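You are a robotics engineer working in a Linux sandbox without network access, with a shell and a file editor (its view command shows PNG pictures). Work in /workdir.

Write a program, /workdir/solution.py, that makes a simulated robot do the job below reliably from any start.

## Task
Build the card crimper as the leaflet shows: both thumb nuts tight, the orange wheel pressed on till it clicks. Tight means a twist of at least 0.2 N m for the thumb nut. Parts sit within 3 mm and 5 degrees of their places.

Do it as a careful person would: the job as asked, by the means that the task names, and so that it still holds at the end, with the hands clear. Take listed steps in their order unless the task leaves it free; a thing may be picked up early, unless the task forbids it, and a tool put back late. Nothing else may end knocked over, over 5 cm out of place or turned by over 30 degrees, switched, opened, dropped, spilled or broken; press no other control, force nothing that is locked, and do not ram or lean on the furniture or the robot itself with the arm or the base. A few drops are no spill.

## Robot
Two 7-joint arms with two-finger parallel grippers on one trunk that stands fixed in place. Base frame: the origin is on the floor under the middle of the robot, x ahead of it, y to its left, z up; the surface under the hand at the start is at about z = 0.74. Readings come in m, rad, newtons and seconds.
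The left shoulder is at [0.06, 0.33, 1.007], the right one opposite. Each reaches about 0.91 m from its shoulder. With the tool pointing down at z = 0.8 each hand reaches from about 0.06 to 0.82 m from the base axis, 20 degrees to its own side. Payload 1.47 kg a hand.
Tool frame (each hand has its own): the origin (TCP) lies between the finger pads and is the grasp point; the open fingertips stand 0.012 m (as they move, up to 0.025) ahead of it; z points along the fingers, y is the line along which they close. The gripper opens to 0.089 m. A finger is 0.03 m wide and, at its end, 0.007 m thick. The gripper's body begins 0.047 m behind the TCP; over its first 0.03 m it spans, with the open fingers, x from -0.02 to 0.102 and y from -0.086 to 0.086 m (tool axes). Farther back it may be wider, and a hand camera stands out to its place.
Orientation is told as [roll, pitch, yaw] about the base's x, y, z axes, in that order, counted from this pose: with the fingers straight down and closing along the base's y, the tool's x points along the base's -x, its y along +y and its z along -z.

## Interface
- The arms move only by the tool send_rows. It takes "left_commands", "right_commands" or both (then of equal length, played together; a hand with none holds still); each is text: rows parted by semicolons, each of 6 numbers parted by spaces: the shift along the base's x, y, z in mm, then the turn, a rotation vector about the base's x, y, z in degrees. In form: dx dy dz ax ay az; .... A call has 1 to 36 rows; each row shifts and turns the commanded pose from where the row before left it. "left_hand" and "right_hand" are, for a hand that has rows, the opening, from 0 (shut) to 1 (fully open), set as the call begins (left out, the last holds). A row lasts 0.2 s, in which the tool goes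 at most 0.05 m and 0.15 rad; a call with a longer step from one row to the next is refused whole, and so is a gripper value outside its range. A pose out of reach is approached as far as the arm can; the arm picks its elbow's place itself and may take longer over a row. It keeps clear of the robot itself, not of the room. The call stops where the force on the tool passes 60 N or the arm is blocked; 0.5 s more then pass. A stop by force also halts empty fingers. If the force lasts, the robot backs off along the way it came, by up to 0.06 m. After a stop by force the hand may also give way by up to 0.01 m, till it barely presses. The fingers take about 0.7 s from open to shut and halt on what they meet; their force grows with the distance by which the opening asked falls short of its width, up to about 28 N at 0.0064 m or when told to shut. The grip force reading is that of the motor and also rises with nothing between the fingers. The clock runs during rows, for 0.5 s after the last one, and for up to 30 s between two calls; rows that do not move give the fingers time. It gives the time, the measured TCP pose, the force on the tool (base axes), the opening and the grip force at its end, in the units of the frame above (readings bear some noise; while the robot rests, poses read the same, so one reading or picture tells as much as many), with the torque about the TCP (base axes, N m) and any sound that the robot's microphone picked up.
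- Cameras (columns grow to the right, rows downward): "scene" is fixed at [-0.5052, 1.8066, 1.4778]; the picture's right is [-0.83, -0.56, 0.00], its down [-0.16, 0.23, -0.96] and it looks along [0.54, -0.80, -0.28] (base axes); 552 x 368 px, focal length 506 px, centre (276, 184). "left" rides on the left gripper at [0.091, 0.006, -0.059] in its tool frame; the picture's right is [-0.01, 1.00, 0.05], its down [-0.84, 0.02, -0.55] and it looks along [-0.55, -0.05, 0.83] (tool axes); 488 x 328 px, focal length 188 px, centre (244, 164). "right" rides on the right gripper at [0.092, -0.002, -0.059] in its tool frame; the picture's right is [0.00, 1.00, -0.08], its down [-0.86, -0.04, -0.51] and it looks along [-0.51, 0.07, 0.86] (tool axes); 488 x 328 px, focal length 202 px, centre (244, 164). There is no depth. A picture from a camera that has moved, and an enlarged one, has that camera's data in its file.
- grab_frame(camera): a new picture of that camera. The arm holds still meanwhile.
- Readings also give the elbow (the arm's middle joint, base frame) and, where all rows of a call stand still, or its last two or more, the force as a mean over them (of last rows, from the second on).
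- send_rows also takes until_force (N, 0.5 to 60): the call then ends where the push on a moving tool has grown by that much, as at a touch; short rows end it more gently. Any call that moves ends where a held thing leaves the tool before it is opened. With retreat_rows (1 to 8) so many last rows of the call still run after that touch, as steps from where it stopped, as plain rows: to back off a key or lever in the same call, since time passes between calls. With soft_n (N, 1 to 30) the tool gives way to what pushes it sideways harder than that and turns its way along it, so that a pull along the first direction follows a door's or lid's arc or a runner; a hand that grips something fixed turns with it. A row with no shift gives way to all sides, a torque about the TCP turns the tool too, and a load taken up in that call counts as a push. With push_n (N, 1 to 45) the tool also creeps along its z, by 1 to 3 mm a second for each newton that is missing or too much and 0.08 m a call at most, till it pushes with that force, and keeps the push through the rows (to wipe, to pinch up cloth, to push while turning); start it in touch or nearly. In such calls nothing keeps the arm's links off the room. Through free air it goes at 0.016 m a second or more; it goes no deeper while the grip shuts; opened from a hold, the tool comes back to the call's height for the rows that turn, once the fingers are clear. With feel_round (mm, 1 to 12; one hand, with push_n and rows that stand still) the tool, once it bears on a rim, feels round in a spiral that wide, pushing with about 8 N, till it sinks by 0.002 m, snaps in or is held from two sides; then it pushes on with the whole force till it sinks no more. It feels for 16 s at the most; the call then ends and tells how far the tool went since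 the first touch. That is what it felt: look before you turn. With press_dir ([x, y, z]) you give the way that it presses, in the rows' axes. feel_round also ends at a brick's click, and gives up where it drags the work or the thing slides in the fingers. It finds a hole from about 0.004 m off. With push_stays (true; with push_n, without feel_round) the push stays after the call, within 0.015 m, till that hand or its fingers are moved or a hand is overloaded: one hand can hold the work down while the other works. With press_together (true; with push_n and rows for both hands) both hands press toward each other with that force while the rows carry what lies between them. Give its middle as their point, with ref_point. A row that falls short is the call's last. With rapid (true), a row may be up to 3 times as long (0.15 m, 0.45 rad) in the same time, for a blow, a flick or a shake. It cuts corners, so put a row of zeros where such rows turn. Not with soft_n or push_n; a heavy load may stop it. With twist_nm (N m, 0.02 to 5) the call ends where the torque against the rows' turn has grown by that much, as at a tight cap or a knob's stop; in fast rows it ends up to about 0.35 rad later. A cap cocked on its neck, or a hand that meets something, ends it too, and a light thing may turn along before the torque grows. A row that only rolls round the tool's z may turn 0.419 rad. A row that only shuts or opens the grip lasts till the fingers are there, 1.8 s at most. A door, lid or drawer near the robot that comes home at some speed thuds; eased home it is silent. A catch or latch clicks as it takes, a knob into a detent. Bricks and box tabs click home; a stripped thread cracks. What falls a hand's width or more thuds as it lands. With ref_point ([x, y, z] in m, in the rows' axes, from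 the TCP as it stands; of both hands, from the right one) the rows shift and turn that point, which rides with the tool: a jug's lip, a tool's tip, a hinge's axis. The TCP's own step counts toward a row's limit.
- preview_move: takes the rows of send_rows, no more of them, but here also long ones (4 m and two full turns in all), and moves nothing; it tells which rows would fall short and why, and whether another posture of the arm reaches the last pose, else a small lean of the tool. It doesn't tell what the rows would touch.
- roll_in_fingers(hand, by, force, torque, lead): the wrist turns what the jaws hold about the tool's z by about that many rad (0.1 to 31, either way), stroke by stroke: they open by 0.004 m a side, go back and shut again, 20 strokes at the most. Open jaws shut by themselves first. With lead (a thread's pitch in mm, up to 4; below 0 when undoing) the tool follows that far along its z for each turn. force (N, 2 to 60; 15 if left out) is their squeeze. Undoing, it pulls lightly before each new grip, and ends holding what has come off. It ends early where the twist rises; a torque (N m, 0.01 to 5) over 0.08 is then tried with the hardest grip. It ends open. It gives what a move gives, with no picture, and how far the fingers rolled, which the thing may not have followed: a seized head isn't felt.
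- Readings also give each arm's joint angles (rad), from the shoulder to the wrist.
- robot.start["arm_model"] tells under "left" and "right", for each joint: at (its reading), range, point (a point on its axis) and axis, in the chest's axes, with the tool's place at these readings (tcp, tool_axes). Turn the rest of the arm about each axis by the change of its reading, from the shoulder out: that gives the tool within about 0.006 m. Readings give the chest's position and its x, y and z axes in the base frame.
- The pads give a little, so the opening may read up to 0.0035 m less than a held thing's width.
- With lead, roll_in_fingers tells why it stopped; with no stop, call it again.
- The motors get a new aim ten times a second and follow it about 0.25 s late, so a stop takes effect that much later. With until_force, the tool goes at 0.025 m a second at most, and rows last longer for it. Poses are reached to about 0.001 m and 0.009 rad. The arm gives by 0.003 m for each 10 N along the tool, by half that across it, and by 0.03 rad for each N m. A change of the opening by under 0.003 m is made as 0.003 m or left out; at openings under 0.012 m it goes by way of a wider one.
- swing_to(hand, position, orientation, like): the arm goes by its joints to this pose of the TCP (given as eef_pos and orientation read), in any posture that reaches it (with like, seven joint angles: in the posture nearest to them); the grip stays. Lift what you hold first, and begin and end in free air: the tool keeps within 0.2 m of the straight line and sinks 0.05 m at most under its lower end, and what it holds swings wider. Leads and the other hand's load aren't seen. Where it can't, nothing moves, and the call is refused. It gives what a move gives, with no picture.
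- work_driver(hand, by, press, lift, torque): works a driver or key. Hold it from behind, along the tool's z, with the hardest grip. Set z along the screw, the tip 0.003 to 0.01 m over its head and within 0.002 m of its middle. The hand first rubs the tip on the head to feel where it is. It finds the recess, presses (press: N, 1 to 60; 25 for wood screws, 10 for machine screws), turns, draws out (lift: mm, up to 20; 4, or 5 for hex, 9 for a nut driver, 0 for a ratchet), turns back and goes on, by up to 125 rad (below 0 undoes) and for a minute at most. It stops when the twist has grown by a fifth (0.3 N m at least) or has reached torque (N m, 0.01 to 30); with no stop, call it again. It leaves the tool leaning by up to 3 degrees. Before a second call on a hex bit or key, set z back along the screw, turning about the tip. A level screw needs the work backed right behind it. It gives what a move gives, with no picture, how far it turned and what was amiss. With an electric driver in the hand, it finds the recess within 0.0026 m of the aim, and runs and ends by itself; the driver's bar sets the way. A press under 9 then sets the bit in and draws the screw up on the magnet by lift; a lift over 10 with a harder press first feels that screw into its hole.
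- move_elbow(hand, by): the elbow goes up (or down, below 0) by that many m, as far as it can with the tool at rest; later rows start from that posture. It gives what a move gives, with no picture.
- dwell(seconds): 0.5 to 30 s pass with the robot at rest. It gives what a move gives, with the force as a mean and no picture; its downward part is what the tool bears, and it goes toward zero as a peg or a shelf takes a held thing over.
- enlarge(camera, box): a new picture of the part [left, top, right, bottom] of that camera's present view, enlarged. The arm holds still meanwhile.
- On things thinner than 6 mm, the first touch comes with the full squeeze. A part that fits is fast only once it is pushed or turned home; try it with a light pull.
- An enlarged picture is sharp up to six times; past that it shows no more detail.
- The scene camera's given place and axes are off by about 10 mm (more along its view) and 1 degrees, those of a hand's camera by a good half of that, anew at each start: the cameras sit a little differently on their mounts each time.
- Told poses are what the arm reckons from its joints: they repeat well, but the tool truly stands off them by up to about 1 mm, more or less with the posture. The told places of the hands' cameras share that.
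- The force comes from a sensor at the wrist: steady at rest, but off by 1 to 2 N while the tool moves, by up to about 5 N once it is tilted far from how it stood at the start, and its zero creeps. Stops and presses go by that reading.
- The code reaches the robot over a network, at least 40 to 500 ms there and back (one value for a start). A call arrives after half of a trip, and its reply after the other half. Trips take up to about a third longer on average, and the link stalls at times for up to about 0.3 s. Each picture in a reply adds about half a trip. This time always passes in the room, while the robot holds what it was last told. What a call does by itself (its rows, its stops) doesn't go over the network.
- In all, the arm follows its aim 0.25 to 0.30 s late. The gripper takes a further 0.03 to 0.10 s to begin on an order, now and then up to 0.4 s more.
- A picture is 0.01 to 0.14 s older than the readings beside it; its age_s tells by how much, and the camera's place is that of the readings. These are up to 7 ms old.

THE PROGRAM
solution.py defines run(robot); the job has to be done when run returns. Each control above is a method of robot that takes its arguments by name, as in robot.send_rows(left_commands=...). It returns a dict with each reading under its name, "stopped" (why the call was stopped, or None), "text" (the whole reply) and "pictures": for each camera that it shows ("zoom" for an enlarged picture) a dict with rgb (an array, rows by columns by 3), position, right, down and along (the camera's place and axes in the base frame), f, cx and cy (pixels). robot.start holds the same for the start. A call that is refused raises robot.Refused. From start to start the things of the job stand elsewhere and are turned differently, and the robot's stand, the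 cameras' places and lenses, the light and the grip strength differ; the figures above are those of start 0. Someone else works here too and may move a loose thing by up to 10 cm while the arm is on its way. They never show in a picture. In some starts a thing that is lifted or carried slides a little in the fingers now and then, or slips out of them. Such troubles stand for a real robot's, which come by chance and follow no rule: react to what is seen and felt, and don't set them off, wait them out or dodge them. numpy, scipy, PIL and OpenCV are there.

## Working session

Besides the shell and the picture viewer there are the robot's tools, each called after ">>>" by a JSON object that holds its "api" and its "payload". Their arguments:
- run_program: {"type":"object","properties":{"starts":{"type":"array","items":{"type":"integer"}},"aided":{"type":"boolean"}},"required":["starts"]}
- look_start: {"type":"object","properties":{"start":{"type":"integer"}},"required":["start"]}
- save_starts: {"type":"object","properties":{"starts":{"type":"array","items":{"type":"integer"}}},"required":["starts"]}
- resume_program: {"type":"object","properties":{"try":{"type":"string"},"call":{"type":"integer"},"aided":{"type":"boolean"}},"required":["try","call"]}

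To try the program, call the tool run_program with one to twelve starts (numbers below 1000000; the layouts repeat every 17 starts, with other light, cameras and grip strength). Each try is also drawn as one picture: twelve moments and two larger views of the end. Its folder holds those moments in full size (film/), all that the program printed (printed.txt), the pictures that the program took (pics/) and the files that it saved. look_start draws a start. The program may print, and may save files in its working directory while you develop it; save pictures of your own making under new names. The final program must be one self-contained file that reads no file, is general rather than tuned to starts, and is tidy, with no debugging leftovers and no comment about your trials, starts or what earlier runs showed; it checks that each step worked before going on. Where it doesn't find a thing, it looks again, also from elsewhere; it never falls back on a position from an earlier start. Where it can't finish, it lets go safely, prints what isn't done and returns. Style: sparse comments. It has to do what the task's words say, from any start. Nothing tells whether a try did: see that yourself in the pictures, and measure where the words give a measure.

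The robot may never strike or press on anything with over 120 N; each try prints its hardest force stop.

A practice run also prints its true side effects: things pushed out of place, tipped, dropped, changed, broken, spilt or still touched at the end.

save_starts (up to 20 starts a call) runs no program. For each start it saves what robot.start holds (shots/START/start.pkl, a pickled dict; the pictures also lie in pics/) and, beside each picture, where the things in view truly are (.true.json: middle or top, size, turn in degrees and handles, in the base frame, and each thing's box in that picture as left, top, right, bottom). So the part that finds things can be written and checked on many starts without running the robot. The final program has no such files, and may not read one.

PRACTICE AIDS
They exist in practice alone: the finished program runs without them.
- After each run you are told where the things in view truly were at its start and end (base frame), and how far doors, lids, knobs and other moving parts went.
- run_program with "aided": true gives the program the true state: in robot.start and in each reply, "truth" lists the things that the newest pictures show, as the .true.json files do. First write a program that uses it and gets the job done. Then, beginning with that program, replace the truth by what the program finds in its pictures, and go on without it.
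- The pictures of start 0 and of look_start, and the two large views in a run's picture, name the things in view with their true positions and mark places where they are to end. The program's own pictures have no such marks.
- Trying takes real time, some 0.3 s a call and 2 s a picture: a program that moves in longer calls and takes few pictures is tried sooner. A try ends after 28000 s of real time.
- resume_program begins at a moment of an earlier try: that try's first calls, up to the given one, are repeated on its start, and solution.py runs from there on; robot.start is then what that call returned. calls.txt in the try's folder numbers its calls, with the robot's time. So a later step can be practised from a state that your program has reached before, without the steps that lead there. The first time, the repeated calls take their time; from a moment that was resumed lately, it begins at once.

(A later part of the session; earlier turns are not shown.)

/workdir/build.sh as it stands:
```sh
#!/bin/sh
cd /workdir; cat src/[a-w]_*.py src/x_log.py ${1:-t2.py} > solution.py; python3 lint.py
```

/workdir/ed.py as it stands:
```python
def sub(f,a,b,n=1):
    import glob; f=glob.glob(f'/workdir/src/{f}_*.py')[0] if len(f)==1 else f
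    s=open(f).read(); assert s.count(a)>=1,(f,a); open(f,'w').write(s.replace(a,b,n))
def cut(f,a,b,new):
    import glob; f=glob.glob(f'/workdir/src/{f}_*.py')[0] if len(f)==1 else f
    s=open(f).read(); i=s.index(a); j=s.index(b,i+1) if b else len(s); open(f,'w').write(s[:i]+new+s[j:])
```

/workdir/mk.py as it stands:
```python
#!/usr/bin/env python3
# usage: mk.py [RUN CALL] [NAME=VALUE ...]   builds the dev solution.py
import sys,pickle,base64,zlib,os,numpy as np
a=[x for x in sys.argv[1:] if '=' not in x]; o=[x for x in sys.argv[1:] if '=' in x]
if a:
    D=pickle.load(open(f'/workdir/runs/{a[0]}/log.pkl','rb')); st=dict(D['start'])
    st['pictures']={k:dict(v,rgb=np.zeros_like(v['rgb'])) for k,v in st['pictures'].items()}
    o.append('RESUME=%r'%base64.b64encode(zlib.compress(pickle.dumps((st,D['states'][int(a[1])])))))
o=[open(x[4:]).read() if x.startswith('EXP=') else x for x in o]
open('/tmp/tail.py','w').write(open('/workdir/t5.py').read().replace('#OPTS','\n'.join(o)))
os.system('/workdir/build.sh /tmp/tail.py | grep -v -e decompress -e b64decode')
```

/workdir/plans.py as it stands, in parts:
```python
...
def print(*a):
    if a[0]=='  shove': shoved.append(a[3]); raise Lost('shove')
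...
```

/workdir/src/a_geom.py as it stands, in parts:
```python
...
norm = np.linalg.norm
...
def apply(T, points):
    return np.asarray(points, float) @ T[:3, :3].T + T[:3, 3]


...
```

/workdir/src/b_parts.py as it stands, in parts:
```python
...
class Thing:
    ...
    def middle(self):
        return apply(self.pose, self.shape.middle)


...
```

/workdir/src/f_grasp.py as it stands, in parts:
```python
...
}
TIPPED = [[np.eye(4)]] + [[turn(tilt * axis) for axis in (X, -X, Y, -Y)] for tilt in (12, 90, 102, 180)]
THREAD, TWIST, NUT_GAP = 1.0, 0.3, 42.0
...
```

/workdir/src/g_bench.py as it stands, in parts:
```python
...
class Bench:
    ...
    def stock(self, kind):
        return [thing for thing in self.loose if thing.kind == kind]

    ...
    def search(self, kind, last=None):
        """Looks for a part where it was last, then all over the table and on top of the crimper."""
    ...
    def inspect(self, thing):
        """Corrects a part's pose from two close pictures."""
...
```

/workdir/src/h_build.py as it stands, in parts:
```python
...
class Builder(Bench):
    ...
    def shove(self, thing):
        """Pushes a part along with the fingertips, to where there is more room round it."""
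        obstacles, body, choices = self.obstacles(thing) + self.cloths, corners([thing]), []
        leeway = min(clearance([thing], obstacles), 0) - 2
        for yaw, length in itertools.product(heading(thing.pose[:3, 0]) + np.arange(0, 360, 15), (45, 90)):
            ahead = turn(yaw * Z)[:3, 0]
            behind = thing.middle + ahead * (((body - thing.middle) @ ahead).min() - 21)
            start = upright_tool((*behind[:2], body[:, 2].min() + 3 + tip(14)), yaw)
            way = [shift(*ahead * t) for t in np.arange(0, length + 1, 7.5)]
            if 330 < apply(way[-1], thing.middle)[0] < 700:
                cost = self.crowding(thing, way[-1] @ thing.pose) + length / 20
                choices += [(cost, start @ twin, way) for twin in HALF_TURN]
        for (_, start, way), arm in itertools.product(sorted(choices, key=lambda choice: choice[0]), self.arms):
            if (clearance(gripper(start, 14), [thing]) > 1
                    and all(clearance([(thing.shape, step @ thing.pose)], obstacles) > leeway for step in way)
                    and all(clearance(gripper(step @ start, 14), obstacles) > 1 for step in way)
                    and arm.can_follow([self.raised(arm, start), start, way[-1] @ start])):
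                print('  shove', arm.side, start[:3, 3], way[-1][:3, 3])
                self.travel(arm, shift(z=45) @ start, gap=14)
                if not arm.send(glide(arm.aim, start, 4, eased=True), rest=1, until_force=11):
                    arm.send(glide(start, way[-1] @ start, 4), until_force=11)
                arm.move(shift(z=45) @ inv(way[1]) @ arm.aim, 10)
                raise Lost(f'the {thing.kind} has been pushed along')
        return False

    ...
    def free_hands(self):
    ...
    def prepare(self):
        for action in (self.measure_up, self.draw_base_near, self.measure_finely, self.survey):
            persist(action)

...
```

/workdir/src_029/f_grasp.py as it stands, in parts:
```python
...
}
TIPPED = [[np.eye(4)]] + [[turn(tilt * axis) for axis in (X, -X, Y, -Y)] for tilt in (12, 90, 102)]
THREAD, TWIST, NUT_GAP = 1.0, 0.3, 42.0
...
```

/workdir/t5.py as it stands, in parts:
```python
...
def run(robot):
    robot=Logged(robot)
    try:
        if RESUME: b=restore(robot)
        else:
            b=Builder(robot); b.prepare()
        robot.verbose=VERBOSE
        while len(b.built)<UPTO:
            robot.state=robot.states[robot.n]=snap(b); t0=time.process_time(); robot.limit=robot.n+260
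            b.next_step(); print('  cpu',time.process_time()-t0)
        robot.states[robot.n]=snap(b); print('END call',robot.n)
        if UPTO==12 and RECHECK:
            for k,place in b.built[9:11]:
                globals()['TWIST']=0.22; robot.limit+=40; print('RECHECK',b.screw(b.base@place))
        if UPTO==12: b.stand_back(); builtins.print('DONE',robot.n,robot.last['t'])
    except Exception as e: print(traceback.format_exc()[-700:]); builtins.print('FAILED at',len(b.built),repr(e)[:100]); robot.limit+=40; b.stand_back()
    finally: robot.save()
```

```bash
cd /workdir && export OMP_NUM_THREADS=1 OPENBLAS_NUM_THREADS=1; python3 - <<'E'
from ed import *
sub('f',"for tilt in (12, 90, 102)]","for tilt in (12, 90, 102, 180)]")
E
(timeout 570 python3 plans.py 029_start236 "top bar,drive roller,block,cheek" 8 8 > /tmp/p0.txt 2>&1 & timeout 570 python3 plans.py 029_start236 "red roller,nut,feed table,wheel" 8 8 > /tmp/p1.txt 2>&1; wait); cat /tmp/p0.txt /tmp/p1.txt
```

```text
top bar (0, 0, 0) ok | ok | ok | ok | ok | ok | ok | ok (4s)
drive roller (0, 0, 0) ok | ok | ok | ok | ok | ok | draw ok | ok (18s)
block (0, 0, 0) [ 712 -210]STUCK | ok | ok | ok | 20/0>T0 ok | ok | 20/0>T0 ok | ok (29s)
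block (90, 0, 0) 22/98>T90 22/74>T12 ok | 22/-90>T90 22/62>T0 ok | 22/62>T0 ok | 22/74>T12 ok | 22/-112>T90 22/62>T0 ok | 22/90>T90 22/62>T0 ok | [609 170]STUCK | 22/62>T0 ok (33s)
block (0, 90, 0) [617 179]STUCK | [626 189]STUCK | 20/74>T12 ok | 20/74>T12 ok | 20/62>T0 ok | 20/74>T12 ok | 20/62>T0 ok | [702 267]STUCK (48s)
block (180, 0, 0) 20/152>T90 20/74>T12 ok | 22/152>T90 22/74>T12 ok | [816 180]STUCK | 20/164>T102 20/74>T12 ok | 20/152>T90 20/62>T0 ok | 20/172>T180 22/152>T90 22/62>T0 ok | 20/202>T180 22/152>T90 22/74>T12 ok | 20/152>T90 20/62>T0 ok (33s)
cheek (0, 0, 0) ok | ok | ok | ok | ok | ok | ok | ok (4s)
cheek (0, 90, 0) 64/74>T12 ok | 64/74>T12 ok | 64/74>T12 ok | 64/-62>T0 ok | 64/62>T0 ok | 64/-54>T0 ok | shove 64/90>T90 64/74>T12 ok | 64/74>T12 ok (18s)
cheek (90, 0, 0) 16/62>T0 ok | 16/62>T0 ok | [703  49]STUCK | 16/62>T0 ok | 16/98>T90 16/62>T0 ok | 16/90>T90 16/62>T0 ok | 16/62>T0 ok | 16/54>T0 ok (24s)
cheek (180, 0, 0) 16/152>T90 16/62>T0 ok | 16/152>T90 16/62>T0 ok | 16/152>T90 16/-62>T0 ok | 16/152>T90 16/-62>T0 ok | 16/152>T90 16/-62>T0 ok | 16/152>T90 16/-62>T0 ok | 16/152>T90 16/-62>T0 ok | 16/152>T90 16/-62>T0 ok (20s)
red roller (0, 0, 0) draw ok | ok | ok | ok | ok | ok | ok | ok (70s)
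nut (0, 0, 0) ok | ok | ok | ok | ok | ok | ok | ok (14s)
nut (180, 0, 0) [ 806 -303]STUCK | 28/152>T90 28/62>T0 ok | 28/152>T90 28/62>T0 ok | 28/164>T102 28/62>T0 ok | 28/164>T102 28/62>T0 ok | [ 805 -314]STUCK | 28/152>T90 28/62>T0 ok | 28/164>T102 28/62>T0 ok (55s)
nut (90, 0, 0) 28/62>T0 ok | 28/62>T0 ok | 28/62>T0 ok | 28/98>T90 28/62>T0 ok | 28/62>T0 ok | 28/62>T0 ok | 28/54>T0 ok | 28/62>T0 ok (30s)
feed table (0, 0, 0) 32/0>T0 ok | ok | ok | ok | ok | 32/16>T0 ok | ok | ok (13s)
feed table (0, 9, 0) ok | ok | ok | 32/-22>T0 ok | ok | 32/28>T0 ok | ok | ok (20s)
feed table (20, 0, 0) 32/0>T0 ok | ok | ok | ok | ok | ok | ok | ok (7s)
feed table (90, 0, 0) 6/16>T21 ok | 6/0>T21 ok | 6/0>T21 ok | 6/0>T21 ok | 6/0>T21 ok | 6/0>T21 ok | 6/0>T21 ok | 6/0>T21 ok (5s)
feed table (180, 0, 0) 18/152>T90 6/0>T21 ok | 18/152>T90 6/0>T21 ok | 18/152>T90 6/0>T21 ok | 18/152>T90 6/0>T21 ok | 18/152>T90 6/0>T21 ok | 18/152>T90 6/0>T21 ok | 18/152>T90 6/0>T21 ok | 18/152>T90 6/0>T21 ok (24s)
feed table (0, 90, 0) 32/62>T0 ok | 32/74>T12 ok | 32/-62>T12 ok | 32/54>T0 ok | 32/62>T0 ok | 32/62>T0 ok | 32/62>T0 ok | 32/62>T0 ok (21s)
wheel (0, 0, 0) 42/22>T0 ok | ok | ok | ok | ok | ok | ok | ok (4s)
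wheel (180, 0, 0) 42/164>T102 ok | 42/152>T90 ok | 42/152>T90 ok | 42/152>T90 ok | 42/152>T90 ok | 42/152>T90 ok | 42/152>T90 ok | 42/152>T90 ok (41s)
wheel (90, 0, 0) ok | ok | ok | ok | 42/62>T0 ok | ok | ok | ok (31s)
```

```bash
cd /workdir && export OMP_NUM_THREADS=1 OPENBLAS_NUM_THREADS=1; python3 - <<'E'
from ed import *
sub('h',"np.arange(0, 360, 15), (45, 90)):","np.arange(0, 360, 15), (23, 45, 90)):")
sub('h',"if 330 < apply(way[-1], thing.middle)[0] < 700:","if 330 < apply(way[-1], thing.middle)[0] < max(700, thing.middle[0] + 5):")
sub('t5.py',"b=Builder(robot); b.prepare()","b=Builder(robot); b.prepare(); experiment(b)")
sub('t5.py',"#OPTS","def experiment(b): pass\n#OPTS")
E
cat > exp2.py <<'E'
def experiment(b):
    if min(norm(b.origin[:2]-p) for p in ((658,17),(615,-14)))>6: return
    builtins.print('EXPERIMENT')
    for kind,first in (('block',None),('top bar',b.set_nearer),('red roller',b.set_nearer)):
        t=min(b.stock(kind),key=lambda t:t.middle[2])
        try:
            b.inspect(t)
            if first: first(t); b.inspect(t)
            print('EXP',kind,t.middle,b.robot.n); print('EXP result',(b.draw_out if 'roller' in kind else b.shove)(t)); b.inspect(t)
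        except Failed as e:
            print('EXP',e); b.free_hands(); b.loose=[o for o in b.loose if o is not t]; b.search(kind,t.middle)
E
./mk.py EXP=exp2.py
```

```text
(no output)
```

>>> {"api": "run_program", "payload": {"starts": [241,246,256,260,248,249,250,251,252,253,254]}}

```text
start 241: the program ran to its end; ended at 1252 s after 535 calls; force stops 0; side effects: none; picture: runs/032_start241/film.png
truly, at the start (base frame, m): crimper base middle [0.599, -0.08, 0.798], turned -21.0 degrees; slotted cheek middle [0.682, 0.23, 0.79], turned 115.0 degrees; bearing block middle [0.511, -0.303, 0.759], turned -159.0 degrees; feed table middle [0.689, 0.071, 0.764], turned 99.0 degrees; slotted cheek middle [0.673, 0.169, 0.79], turned 144.0 degrees; bearing block middle [0.736, -0.437, 0.75], turned 102.0 degrees; feed table middle [0.587, 0.209, 0.767], turned -88.0 degrees; long drive roller middle [0.724, -0.298, 0.767], turned 26.0 degrees; red roller middle [0.661, -0.32, 0.767], turned -154.0 degrees; top bar middle [0.509, 0.222, 0.763], turned 75.0 degrees; thumb nut middle [0.593, -0.343, 0.756], turned 86.0 degrees; thumb nut middle [0.634, -0.223, 0.756], turned -91.0 degrees; hand wheel middle [0.634, -0.422, 0.76], turned -119.0 degrees; peg board middle [0.599, 0.187, 0.748], turned -103.0 degrees; roller board middle [0.644, -0.328, 0.754], turned -64.0 degrees
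truly, at the end (base frame, m): crimper base middle [0.397, -0.076, 0.798], turned -79.0 degrees; slotted cheek middle [0.408, -0.132, 0.793], turned 101.0 degrees; bearing block middle [0.386, -0.022, 0.822], turned -78.0 degrees; feed table middle [0.45, -0.066, 0.771], turned 101.0 degrees; slotted cheek middle [0.386, -0.022, 0.793], turned 102.0 degrees; bearing block middle [0.408, -0.132, 0.822], turned 101.0 degrees; feed table middle [0.344, -0.087, 0.771], turned -78.0 degrees; long drive roller middle [0.399, -0.084, 0.778], turned 11.0 degrees; red roller middle [0.397, -0.076, 0.805], turned -169.0 degrees; top bar middle [0.408, -0.074, 0.839], turned -79.0 degrees; thumb nut middle [0.408, -0.017, 0.852], turned -88.0 degrees; thumb nut middle [0.43, -0.127, 0.852], turned 61.0 degrees; hand wheel middle [0.413, -0.154, 0.778], turned 11.0 degrees; peg board middle [0.599, 0.187, 0.748], turned -103.0 degrees; roller board middle [0.643, -0.328, 0.754], turned -64.0 degrees; green tea towel middle [0.634, -0.599, 0.758], its own corners [[0.523, -0.646, 0.749], [0.596, -0.559, 0.739], [0.707, -0.572, 0.739], [0.697, -0.729, 0.739]], 31% lying open
DONE 535 1251.8

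start 246: the program ran to its end; ended at 1392 s after 544 calls; force stops 0; side effects: none; picture: runs/032_start246/film.png
truly, at the start (base frame, m): crimper base middle [0.691, -0.097, 0.795], turned -178.0 degrees; slotted cheek middle [0.722, 0.279, 0.787], turned -152.0 degrees; bearing block middle [0.682, -0.233, 0.746], turned 152.0 degrees; feed table middle [0.614, 0.145, 0.766], turned -142.0 degrees; slotted cheek middle [0.711, 0.199, 0.787], turned 118.0 degrees; bearing block middle [0.746, -0.474, 0.746], turned -20.0 degrees; feed table middle [0.609, 0.261, 0.766], turned -110.0 degrees; long drive roller middle [0.829, -0.321, 0.765], turned 20.0 degrees; red roller middle [0.765, -0.336, 0.765], turned -160.0 degrees; top bar middle [0.537, 0.239, 0.761], turned 71.0 degrees; thumb nut middle [0.634, -0.285, 0.754], turned -75.0 degrees; thumb nut middle [0.648, -0.355, 0.754], turned -125.0 degrees; hand wheel middle [0.704, -0.421, 0.758], turned -106.0 degrees; peg board middle [0.643, 0.219, 0.747], turned -98.0 degrees
truly, at the end (base frame, m): crimper base middle [0.467, -0.081, 0.795], turned -82.0 degrees; slotted cheek middle [0.474, -0.136, 0.79], turned -82.0 degrees; bearing block middle [0.46, -0.027, 0.82], turned -83.0 degrees; feed table middle [0.52, -0.075, 0.769], turned -82.0 degrees; slotted cheek middle [0.459, -0.027, 0.79], turned -83.0 degrees; feed table middle [0.414, -0.088, 0.769], turned -82.0 degrees; long drive roller middle [0.467, -0.089, 0.776], turned -172.0 degrees; red roller middle [0.467, -0.082, 0.802], turned 8.0 degrees; top bar middle [0.478, -0.079, 0.836], turned -82.0 degrees; thumb nut middle [0.482, -0.024, 0.849], turned 59.0 degrees; thumb nut middle [0.496, -0.133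, 0.849], turned 11.0 degrees; hand wheel middle [0.477, -0.159, 0.776], turned -172.0 degrees; peg board middle [0.643, 0.219, 0.747], turned -98.0 degrees
DONE 544 1391.7

start 256: the program ran to its end; ended at 1384 s after 625 calls; force stops 0; side effects: none; picture: runs/032_start256/film.png
truly, at the start (base frame, m): crimper base middle [0.658, 0.017, 0.803], turned -1.0 degrees; slotted cheek middle [0.734, 0.337, 0.794], turned 19.0 degrees; bearing block middle [0.611, -0.163, 0.753], turned 158.0 degrees; feed table middle [0.692, 0.163, 0.772], turned 39.0 degrees; slotted cheek middle [0.75, 0.266, 0.794], turned 103.0 degrees; bearing block middle [0.73, -0.382, 0.763], turned 128.0 degrees; feed table middle [0.636, 0.32, 0.772], turned 107.0 degrees; long drive roller middle [0.815, -0.253, 0.771], turned 18.0 degrees; red roller middle [0.748, -0.266, 0.771], turned -162.0 degrees; top bar middle [0.593, 0.223, 0.767], turned 151.0 degrees; thumb nut middle [0.86, -0.148, 0.75], turned -23.0 degrees; thumb nut middle [0.682, -0.23, 0.759], turned 151.0 degrees; hand wheel middle [0.659, -0.349, 0.763], turned 63.0 degrees; peg board middle [0.676, 0.259, 0.752], turned -77.0 degrees; roller board middle [0.728, -0.272, 0.757], turned -72.0 degrees
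truly, at the end (base frame, m): crimper base middle [0.465, 0.003, 0.803], turned -78.0 degrees; slotted cheek middle [0.453, 0.059, 0.798], turned -78.0 degrees; bearing block middle [0.453, 0.059, 0.829], turned 102.0 degrees; feed table middle [0.519, 0.015, 0.775], turned -78.0 degrees; slotted cheek middle [0.477, -0.054, 0.798], turned 102.0 degrees; feed table middle [0.41, -0.01, 0.775], turned 102.0 degrees; long drive roller middle [0.467, -0.005, 0.783], turned -168.0 degrees; red roller middle [0.465, 0.002, 0.81], turned 12.0 degrees; top bar middle [0.476, 0.005, 0.846], turned -78.0 degrees; thumb nut middle [0.5, -0.049, 0.859], turned 81.0 degrees; thumb nut middle [0.475, 0.064, 0.859], turned 5.0 degrees; hand wheel middle [0.482, -0.078, 0.783], turned -168.0 degrees
EXPERIMENT
DONE 625 1384.2

start 260: the program ran to its end; ended at 1602 s after 686 calls; force stops 0; side effects: none; picture: runs/032_start260/film.png
truly, at the start (base frame, m): crimper base middle [0.615, -0.014, 0.793], turned 100.0 degrees; slotted cheek middle [0.765, 0.295, 0.785], turned -21.0 degrees; bearing block middle [0.634, -0.188, 0.753], turned -8.0 degrees; feed table middle [0.81, 0.154, 0.762], turned -121.0 degrees; slotted cheek middle [0.763, 0.224, 0.785], turned 86.0 degrees; bearing block middle [0.686, -0.187, 0.753], turned 116.0 degrees; feed table middle [0.677, 0.301, 0.762], turned 87.0 degrees; long drive roller middle [0.762, -0.292, 0.762], turned -1.0 degrees; red roller middle [0.694, -0.282, 0.762], turned 179.0 degrees; top bar middle [0.605, 0.257, 0.758], turned -65.0 degrees; thumb nut middle [0.667, -0.373, 0.75], turned 162.0 degrees; thumb nut middle [0.613, -0.147, 0.74], turned 56.0 degrees; hand wheel middle [0.593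, -0.364, 0.754], turned 179.0 degrees; roller board middle [0.674, -0.281, 0.748], turned -91.0 degrees; peg board middle [0.702, 0.248, 0.743], turned -91.0 degrees
truly, at the end (base frame, m): crimper base middle [0.422, 0.004, 0.793], turned -82.0 degrees; slotted cheek middle [0.43, -0.053, 0.788], turned 98.0 degrees; bearing block middle [0.414, 0.061, 0.819], turned -82.0 degrees; feed table middle [0.477, 0.011, 0.765], turned 98.0 degrees; slotted cheek middle [0.414, 0.061, 0.788], turned -82.0 degrees; bearing block middle [0.43, -0.053, 0.819], turned -82.0 degrees; feed table middle [0.367, -0.003, 0.765], turned -82.0 degrees; long drive roller middle [0.423, -0.005, 0.773], turned 8.0 degrees; red roller middle [0.422, 0.003, 0.8], turned 8.0 degrees; top bar middle [0.433, 0.006, 0.836], turned -82.0 degrees; thumb nut middle [0.453, -0.05, 0.849], turned -74.0 degrees; thumb nut middle [0.437, 0.064, 0.849], turned 98.0 degrees; hand wheel middle [0.433, -0.078, 0.773], turned -174.0 degrees; green tea towel middle [0.605, -0.518, 0.752], its own corners [[0.489, -0.551, 0.743], [0.573, -0.474, 0.732], [0.682, -0.5, 0.732], [0.651, -0.656, 0.733]], 31% lying open
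EXPERIMENT
DONE 686 1601.4

start 248: the program ran to its end; ended at 1282 s after 493 calls; force stops 0; side effects: none; picture: runs/032_start248/film.png
truly, at the start (base frame, m): crimper base middle [0.628, 0.0, 0.801], turned -121.0 degrees; slotted cheek middle [0.771, 0.319, 0.794], turned 7.0 degrees; bearing block middle [0.627, -0.345, 0.765], turned 111.0 degrees; feed table middle [0.753, 0.124, 0.769], turned -22.0 degrees; slotted cheek middle [0.762, 0.227, 0.794], turned 45.0 degrees; bearing block middle [0.556, -0.149, 0.757], turned -60.0 degrees; feed table middle [0.704, 0.287, 0.773], turned 83.0 degrees; long drive roller middle [0.731, -0.309, 0.773], turned -2.0 degrees; red roller middle [0.671, -0.299, 0.773], turned -2.0 degrees; top bar middle [0.608, 0.259, 0.769], turned 95.0 degrees; thumb nut middle [0.759, -0.179, 0.754], turned 114.0 degrees; thumb nut middle [0.503, -0.297, 0.754], turned -170.0 degrees; hand wheel middle [0.506, -0.359, 0.758], turned -95.0 degrees; roller board middle [0.653, -0.298, 0.761], turned -92.0 degrees; peg board middle [0.703, 0.251, 0.756], turned -89.0 degrees
truly, at the end (base frame, m): crimper base middle [0.429, 0.0, 0.801], turned -81.0 degrees; slotted cheek middle [0.437, -0.051, 0.796], turned -82.0 degrees; bearing block middle [0.437, -0.051, 0.824], turned 98.0 degrees; feed table middle [0.478, 0.007, 0.776], turned -82.0 degrees; slotted cheek middle [0.422, 0.051, 0.796], turned -81.0 degrees; bearing block middle [0.422, 0.051, 0.824], turned -81.0 degrees; feed table middle [0.38, -0.007, 0.776], turned -81.0 degrees; long drive roller middle [0.431, -0.008, 0.783], turned 9.0 degrees; red roller middle [0.429, -0.001, 0.807], turned 9.0 degrees; top bar middle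 [0.44, 0.002, 0.839], turned -81.0 degrees; thumb nut middle [0.457, -0.048, 0.851], turned -93.0 degrees; thumb nut middle [0.442, 0.054, 0.851], turned 37.0 degrees; hand wheel middle [0.44, -0.073, 0.783], turned 9.0 degrees; green tea towel middle [0.573, -0.523, 0.766], its own corners [[0.457, -0.555, 0.757], [0.54, -0.479, 0.747], [0.649, -0.505, 0.747], [0.618, -0.66, 0.747]], 31% lying open; roller board middle [0.653, -0.298, 0.761], turned -92.0 degrees
DONE 493 1281.8

start 249: the program ran to its end; ended at 1214 s after 486 calls; force stops 0; side effects: none; picture: runs/032_start249/film.png
truly, at the start (base frame, m): crimper base middle [0.558, 0.002, 0.807], turned 32.0 degrees; slotted cheek middle [0.677, 0.358, 0.798], turned -5.0 degrees; bearing block middle [0.518, -0.256, 0.766], turned 61.0 degrees; feed table middle [0.695, 0.205, 0.775], turned 32.0 degrees; slotted cheek middle [0.676, 0.278, 0.798], turned 127.0 degrees; bearing block middle [0.487, -0.232, 0.766], turned 92.0 degrees; feed table middle [0.582, 0.335, 0.775], turned 76.0 degrees; long drive roller middle [0.681, -0.247, 0.774], turned 15.0 degrees; red roller middle [0.612, -0.257, 0.774], turned 15.0 degrees; top bar middle [0.494, 0.287, 0.77], turned -49.0 degrees; thumb nut middle [0.564, -0.364, 0.762], turned 29.0 degrees; thumb nut middle [0.699, -0.168, 0.762], turned 92.0 degrees; hand wheel middle [0.491, -0.358, 0.766], turned 31.0 degrees; peg board middle [0.6, 0.28, 0.755], turned -83.0 degrees; roller board middle [0.592, -0.262, 0.76], turned -75.0 degrees
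truly, at the end (base frame, m): crimper base middle [0.39, 0.02, 0.807], turned -78.0 degrees; slotted cheek middle [0.402, -0.038, 0.801], turned -79.0 degrees; bearing block middle [0.401, -0.038, 0.833], turned -79.0 degrees; feed table middle [0.446, 0.032, 0.778], turned 102.0 degrees; slotted cheek middle [0.378, 0.078, 0.801], turned -78.0 degrees; bearing block middle [0.378, 0.079, 0.833], turned -79.0 degrees; feed table middle [0.334, 0.009, 0.778], turned 102.0 degrees; long drive roller middle [0.391, 0.013, 0.786], turned 11.0 degrees; red roller middle [0.39, 0.02, 0.814], turned 11.0 degrees; top bar middle [0.401, 0.022, 0.851], turned -78.0 degrees; thumb nut middle [0.401, 0.083, 0.864], turned 36.0 degrees; thumb nut middle [0.425, -0.033, 0.864], turned 83.0 degrees; hand wheel middle [0.406, -0.062, 0.786], turned -169.0 degrees; green tea towel middle [0.572, -0.518, 0.763], its own corners [[0.46, -0.563, 0.754], [0.535, -0.478, 0.744], [0.646, -0.493, 0.744], [0.631, -0.65, 0.745]], 31% lying open; peg board middle [0.6, 0.28, 0.755], turned -83.0 degrees; roller board middle [0.591, -0.263, 0.76], turned -75.0 degrees
DONE 486 1214.0

start 250: the program ran to its end; ended at 833 s after 343 calls; force stops 0; side effects: none; picture: runs/032_start250/film.png
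truly, at the start (base frame, m): crimper base middle [0.528, 0.053, 0.789], turned -123.0 degrees; slotted cheek middle [0.681, 0.378, 0.781], turned 156.0 degrees; bearing block middle [0.811, -0.161, 0.743], turned -173.0 degrees; feed table middle [0.682, 0.231, 0.76], turned 53.0 degrees; slotted cheek middle [0.684, 0.304, 0.781], turned -53.0 degrees; bearing block middle [0.501, -0.219, 0.751], turned -151.0 degrees; feed table middle [0.594, 0.367, 0.76], turned -103.0 degrees; long drive roller middle [0.694, -0.193, 0.759], turned 8.0 degrees; red roller middle [0.63, -0.194, 0.759], turned -172.0 degrees; top bar middle [0.5, 0.328, 0.756], turned -110.0 degrees; thumb nut middle [0.624, -0.095, 0.748], turned 6.0 degrees; thumb nut middle [0.502, -0.086, 0.739], turned 93.0 degrees; hand wheel middle [0.537, -0.325, 0.747], turned -61.0 degrees; peg board middle [0.606, 0.31, 0.741], turned -91.0 degrees; roller board middle [0.611, -0.197, 0.746], turned -82.0 degrees
truly, at the end (base frame, m): crimper base middle [0.387, 0.053, 0.789], turned -120.0 degrees; slotted cheek middle [0.415, 0.1, 0.784], turned 60.0 degrees; bearing block middle [0.838, -0.158, 0.742], turned -173.0 degrees; feed table middle [0.682, 0.231, 0.76], turned 53.0 degrees; slotted cheek middle [0.359, 0.006, 0.784], turned -121.0 degrees; bearing block middle [0.415, 0.1, 0.813], turned -120.0 degrees; feed table middle [0.594, 0.367, 0.76], turned -103.0 degrees; long drive roller middle [0.384, 0.047, 0.77], turned 149.0 degrees; red roller middle [0.388, 0.054, 0.796], turned 149.0 degrees; top bar middle [0.5, 0.328, 0.756], turned -110.0 degrees; thumb nut middle [0.624, -0.095, 0.748], turned 6.0 degrees; thumb nut middle [0.502, -0.086, 0.739], turned 93.0 degrees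; hand wheel middle [0.537, -0.325, 0.747], turned -61.0 degrees; green tea towel middle [0.602, -0.452, 0.751], its own corners [[0.492, -0.501, 0.742], [0.563, -0.413, 0.732], [0.675, -0.423, 0.732], [0.668, -0.581, 0.732]], 31% lying open; peg board middle [0.606, 0.31, 0.741], turned -91.0 degrees; roller board middle [0.611, -0.197, 0.746], turned -82.0 degrees
FAILED at 5 Failed('the block could not be fitted')

start 251: the program ran to its end; ended at 1446 s after 513 calls; force stops 0; side effects: none; picture: runs/032_start251/film.png
truly, at the start (base frame, m): crimper base middle [0.603, -0.043, 0.808], turned -84.0 degrees; slotted cheek middle [0.734, 0.33, 0.8], turned -90.0 degrees; bearing block middle [0.758, -0.149, 0.768], turned 154.0 degrees; feed table middle [0.743, 0.17, 0.777], turned -147.0 degrees; slotted cheek middle [0.724, 0.234, 0.8], turned 172.0 degrees; bearing block middle [0.553, -0.368, 0.758], turned 29.0 degrees; feed table middle [0.643, 0.35, 0.777], turned 89.0 degrees; long drive roller middle [0.775, -0.255, 0.776], turned 11.0 degrees; red roller middle [0.705, -0.261, 0.776], turned -169.0 degrees; top bar middle [0.578, 0.264, 0.772], turned 95.0 degrees; thumb nut middle [0.564, -0.225, 0.764], turned 145.0 degrees; thumb nut middle [0.632, -0.249, 0.764], turned -133.0 degrees; hand wheel middle [0.699, -0.373, 0.768], turned 38.0 degrees; peg board middle [0.66, 0.265, 0.757], turned -89.0 degrees; green tea towel middle [0.651, -0.527, 0.766], its own corners [[0.54, -0.574, 0.757], [0.614, -0.487, 0.746], [0.725, -0.5, 0.746], [0.714, -0.658, 0.747]], 31% lying open
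truly, at the end (base frame, m): crimper base middle [0.415, -0.029, 0.808], turned -78.0 degrees; slotted cheek middle [0.428, -0.087, 0.803], turned 102.0 degrees; bearing block middle [0.428, -0.087, 0.834], turned 102.0 degrees; feed table middle [0.47, -0.017, 0.78], turned 103.0 degrees; slotted cheek middle [0.402, 0.028, 0.803], turned 102.0 degrees; bearing block middle [0.402, 0.028, 0.834], turned 103.0 degrees; feed table middle [0.359, -0.042, 0.78], turned -77.0 degrees; long drive roller middle [0.417, -0.037, 0.788], turned 13.0 degrees; red roller middle [0.415, -0.029, 0.816], turned 13.0 degrees; top bar middle [0.427, -0.027, 0.852], turned -78.0 degrees; thumb nut middle [0.425, 0.033, 0.865], turned -114.0 degrees; thumb nut middle [0.45, -0.082, 0.865], turned -25.0 degrees; hand wheel middle [0.433, -0.11, 0.788], turned 13.0 degrees; green tea towel middle [0.651, -0.527, 0.766], its own corners [[0.54, -0.574, 0.757], [0.614, -0.487, 0.746], [0.725, -0.5, 0.746], [0.714, -0.658, 0.747]], 31% lying open; peg board middle [0.66, 0.265, 0.757], turned -89.0 degrees
DONE 513 1446.2

start 252: the program ran to its end; ended at 1252 s after 495 calls; force stops 0; side effects: none; picture: runs/032_start252/film.png
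truly, at the start (base frame, m): crimper base middle [0.592, -0.013, 0.8], turned -137.0 degrees; slotted cheek middle [0.715, 0.331, 0.793], turned 63.0 degrees; bearing block middle [0.541, -0.183, 0.765], turned -21.0 degrees; feed table middle [0.749, 0.097, 0.764], turned -64.0 degrees; slotted cheek middle [0.699, 0.244, 0.793], turned -146.0 degrees; bearing block middle [0.643, -0.158, 0.757], turned -172.0 degrees; feed table middle [0.643, 0.305, 0.772], turned -106.0 degrees; long drive roller middle [0.721, -0.281, 0.772], turned -3.0 degrees; red roller middle [0.662, -0.27, 0.772], turned 177.0 degrees; top bar middle [0.563, 0.303, 0.768], turned -108.0 degrees; thumb nut middle [0.72, -0.146, 0.753], turned -84.0 degrees; thumb nut middle [0.56, -0.299, 0.762], turned 46.0 degrees; hand wheel middle [0.585, -0.352, 0.765], turned -133.0 degrees
truly, at the end (base frame, m): crimper base middle [0.399, -0.006, 0.8], turned -81.0 degrees; slotted cheek middle [0.407, -0.056, 0.795], turned -81.0 degrees; bearing block middle [0.391, 0.045, 0.823], turned -81.0 degrees; feed table middle [0.447, 0.002, 0.775], turned -81.0 degrees; slotted cheek middle [0.391, 0.045, 0.795], turned 99.0 degrees; bearing block middle [0.407, -0.056, 0.823], turned 99.0 degrees; feed table middle [0.35, -0.013, 0.775], turned 99.0 degrees; long drive roller middle [0.4, -0.013, 0.782], turned -171.0 degrees; red roller middle [0.399, -0.006, 0.806], turned -171.0 degrees; top bar middle [0.409, -0.004, 0.838], turned -81.0 degrees; thumb nut middle [0.427, -0.053, 0.85], turned 104.0 degrees; thumb nut middle [0.411, 0.048, 0.85], turned -107.0 degrees; hand wheel middle [0.41, -0.078, 0.782], turned 9.0 degrees; green tea towel middle [0.617, -0.513, 0.765], its own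 corners [[0.504, -0.554, 0.756], [0.581, -0.471, 0.746], [0.692, -0.489, 0.746], [0.673, -0.646, 0.747]], 31% lying open; peg board middle [0.637, 0.279, 0.755], turned -108.0 degrees; roller board middle [0.643, -0.269, 0.76], turned -93.0 degrees
DONE 495 1251.8

start 253: the program ran to its end; ended at 1331 s after 490 calls; force stops 0; side effects: none; picture: runs/032_start253/film.png
truly, at the start (base frame, m): crimper base middle [0.62, -0.026, 0.798], turned 176.0 degrees; slotted cheek middle [0.739, 0.316, 0.79], turned -137.0 degrees; bearing block middle [0.581, -0.195, 0.758], turned 132.0 degrees; feed table middle [0.675, 0.096, 0.762], turned 149.0 degrees; slotted cheek middle [0.731, 0.209, 0.79], turned 82.0 degrees; bearing block middle [0.752, -0.186, 0.758], turned -57.0 degrees; feed table middle [0.672, 0.298, 0.767], turned -96.0 degrees; long drive roller middle [0.751, -0.301, 0.767], turned -1.0 degrees; red roller middle [0.682, -0.292, 0.767], turned 179.0 degrees; top bar middle [0.591, 0.257, 0.762], turned 84.0 degrees; thumb nut middle [0.541, -0.185, 0.754], turned 38.0 degrees; thumb nut middle [0.695, -0.19, 0.754], turned 96.0 degrees; hand wheel middle [0.565, -0.364, 0.759], turned 75.0 degrees; green tea towel middle [0.618, -0.554, 0.756], its own corners [[0.504, -0.595, 0.747], [0.582, -0.513, 0.737], [0.692, -0.531, 0.737], [0.674, -0.688, 0.737]], 31% lying open; peg board middle [0.67, 0.241, 0.747], turned -94.0 degrees
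truly, at the end (base frame, m): crimper base middle [0.431, -0.003, 0.798], turned -81.0 degrees; slotted cheek middle [0.439, -0.061, 0.793], turned -82.0 degrees; bearing block middle [0.422, 0.055, 0.824], turned 99.0 degrees; feed table middle [0.487, 0.005, 0.77], turned -81.0 degrees; slotted cheek middle [0.422, 0.055, 0.793], turned -81.0 degrees; bearing block middle [0.439, -0.061, 0.824], turned 98.0 degrees; feed table middle [0.375, -0.012, 0.77], turned -81.0 degrees; long drive roller middle [0.432, -0.011, 0.778], turned 8.0 degrees; red roller middle [0.43, -0.004, 0.806], turned -172.0 degrees; top bar middle [0.442, -0.001, 0.842], turned -82.0 degrees; thumb nut middle [0.445, 0.058, 0.855], turned -26.0 degrees; thumb nut middle [0.462, -0.058, 0.855], turned 74.0 degrees; hand wheel middle [0.442, -0.085, 0.778], turned -172.0 degrees; green tea towel middle [0.618, -0.554, 0.756], its own corners [[0.504, -0.595, 0.747], [0.582, -0.513, 0.737], [0.692, -0.531, 0.737], [0.674, -0.688, 0.737]], 31% lying open
DONE 490 1330.3

start 254: the program ran to its end; ended at 1445 s after 491 calls; force stops 0; side effects: none; picture: runs/032_start254/film.png
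truly, at the start (base frame, m): crimper base middle [0.543, 0.042, 0.807], turned 14.0 degrees; slotted cheek middle [0.669, 0.361, 0.799], turned 63.0 degrees; bearing block middle [0.559, -0.131, 0.77], turned 170.0 degrees; feed table middle [0.651, 0.235, 0.778], turned -79.0 degrees; slotted cheek middle [0.689, 0.287, 0.799], turned -177.0 degrees; bearing block middle [0.555, -0.184, 0.77], turned 134.0 degrees; feed table middle [0.73, 0.203, 0.775], turned -66.0 degrees; long drive roller middle [0.689, -0.229, 0.778], turned 4.0 degrees; red roller middle [0.626, -0.225, 0.778], turned -176.0 degrees; top bar middle [0.538, 0.266, 0.774], turned -75.0 degrees; thumb nut middle [0.685, -0.13, 0.766], turned 3.0 degrees; thumb nut middle [0.74, -0.128, 0.758], turned -161.0 degrees; hand wheel middle [0.561, -0.344, 0.762], turned 79.0 degrees; peg board middle [0.618, 0.287, 0.76], turned -75.0 degrees; roller board middle [0.607, -0.226, 0.765], turned -86.0 degrees
truly, at the end (base frame, m): crimper base middle [0.394, 0.016, 0.807], turned -78.0 degrees; slotted cheek middle [0.383, 0.069, 0.802], turned -77.0 degrees; bearing block middle [0.405, -0.036, 0.83], turned 103.0 degrees; feed table middle [0.343, 0.005, 0.781], turned -78.0 degrees; slotted cheek middle [0.405, -0.036, 0.802], turned 103.0 degrees; bearing block middle [0.383, 0.069, 0.83], turned 103.0 degrees; feed table middle [0.444, 0.027, 0.781], turned -78.0 degrees; long drive roller middle [0.395, 0.009, 0.788], turned 12.0 degrees; red roller middle [0.394, 0.017, 0.813], turned 12.0 degrees; top bar middle [0.404, 0.018, 0.847], turned -78.0 degrees; thumb nut middle [0.404, 0.073, 0.859], turned -29.0 degrees; thumb nut middle [0.426, -0.031, 0.859], turned 115.0 degrees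; hand wheel middle [0.41, -0.058, 0.788], turned -168.0 degrees; green tea towel middle [0.585, -0.479, 0.77], its own corners [[0.472, -0.519, 0.761], [0.55, -0.436, 0.75], [0.66, -0.456, 0.75], [0.64, -0.613, 0.751]], 31% lying open; peg board middle [0.618, 0.287, 0.76], turned -75.0 degrees; roller board middle [0.607, -0.227, 0.765], turned -86.0 degrees
DONE 491 1444.7
```

```bash
cd /workdir && ls runs | tail -30 && tail -80 runs/032_start250/log.txt
```

```text
029_start225
029_start227
029_start231
029_start232
029_start233
029_start234
029_start235
029_start236
030_start237
030_start238
030_start239
030_start240
030_start241
030_start242
030_start243
030_start244
030_start245
030_start246
030_start247
032_start241
032_start246
032_start248
032_start249
032_start250
032_start251
032_start252
032_start253
032_start254
032_start256
032_start260
   spot wheel 0
   spot drive roller 0 0.73 [ 693 -193  761] T0 h15.8; 0.45 [795  50 757] T0 h11.7;
   spot block 0
STEP drive roller 1 call 183
   spot drive roller 0 0.73 [ 694 -193  761] T0 h14.9;
  plan drive roller right ((0, 0, 0), 27, 0, 0, 10) cost 15.0 lean 0.0 8.0 gaps 20.0 20.0
  pick 0.68 [ 0.69  0.25  0.   -0.   -0.   -0.14]
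  held 0.74 [ 0.15  0.03  0.32  0.01  0.11 -0.05]
  base 0.82 [ 0.87 -0.23  0.21]
  lowered -0.38
  base 0.8 [ 0.21  0.16 -0.21]
  located 0.73 [-0.02  0.36  0.68] 0.65
  cpu 29.0
STEP red roller 0 call 209
   spot red roller 0 0.80 [ 629 -194  761] T0 h15.6;
  plan red roller right ((0, 0, 0), 27, 0, 0, 10) cost 0.0 lean 0.0 0.0 gaps 20.0 20.0
  pick 0.72 [ 0.02 -0.24  0.    0.   -0.    0.02]
  held 0.82 [-0.21 -0.02  0.12 -0.05  0.48 -0.07]
  base 0.81 [-0.55  0.55 -0.08]
  lowered -0.6
  base 0.81 [-0.24 -0.14  0.04]
  located 0.72 [-1.05 -0.16  0.16] 0.76
  cpu 1.75
STEP block 0 call 235
   spot block 0 0.68 [ 501 -219  753] T0 h9.2;
  plan block right ((0, 0, 15), 22.5, 0, 0, 6) cost 0.0 lean 0.0 0.0 gaps 20.0 20.0
  pick 0.66 [ 0.27  0.12  0.    0.    0.   -0.46]
  held 0.93 [-0.96  0.05  1.58 -0.14  0.37  0.16]
  base 0.68 [0.36 0.45 0.35]
   [256] stopped in row 28 (right hand): TOUCH
  lowered 1.09
  base 0.71 [ 0.34  0.1  -0.27]
  located 0.74 [-0.05 -0.21 -0.83] 2.53
  cpu 2.45
STEP block 0 call 260
   spot block 0 0.69 [ 811 -161  745] T0 h0.6;
  plan block right ((0, 0, 15), 22.5, 0, -22, 6) cost 66.0 lean 22.0 0.0 gaps 20.0 20.0
  pick 0.59 [-0.43  0.31  0.    0.    0.    0.83]
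   [275] stopped in row 4 (right hand): the held thing left the tool
Trouble: the block slipped out of the fingers.
   spot wheel 0
   spot block 0 0.77 [ 837 -157  745] T90 h1.2;
STEP block 1 call 288
   spot block 0 0.62 [ 838 -158  744] T90 h0.5;
Trouble: no way to take hold of the block.
STEP block 2 call 294
   spot block 0 0.62 [ 838 -158  744] T90 h0.3;
Trouble: no way to take hold of the block.
STEP block 3 call 300
   spot block 0 0.66 [ 838 -158  744] T90 h0.3;
Trouble: no way to take hold of the block.
STEP block 4 call 306
   spot block 0 0.63 [ 838 -157  744] T90 h0.3;
Trouble: no way to take hold of the block.
STEP block 5 call 312
   spot block 0 0.64 [ 838 -158  744] T90 h0.2;
Trouble: no way to take hold of the block.
STEP block 6 call 318
   spot block 0 0.64 [ 838 -158  744] T90 h0.1;
Trouble: no way to take hold of the block.
STEP block 7 call 324
   spot block 0 0.62 [ 838 -158  744] T90 h0.1;
Trouble: no way to take hold of the block.
STEP block 8 call 330
   spot block 0 0.67 [ 837 -158  744] T93 h-0.1;
Trouble: no way to take hold of the block.
STEP block 9 call 336
   spot block 0 0.67 [ 838 -158  744] T93 h-0.2;
Trouble: no way to take hold of the block.
Traceback (most recent call last):
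  File "solution.py", line 1949, in run
    b.next_step(); print('  cpu',time.process_time()-t0)
    ~~~~~~~~~~~^^
  File "solution.py", line 1864, in next_step
    self.fit_part(kind, place, depth)
    ~~~~~~~~~~~~~^^^^^^^^^^^^^^^^^^^^
  File "solution.py", line 1711, in fit_part
    raise Failed(f'the {kind} could not be fitted')
<run_path>.Failed: the block could not be fitted
```

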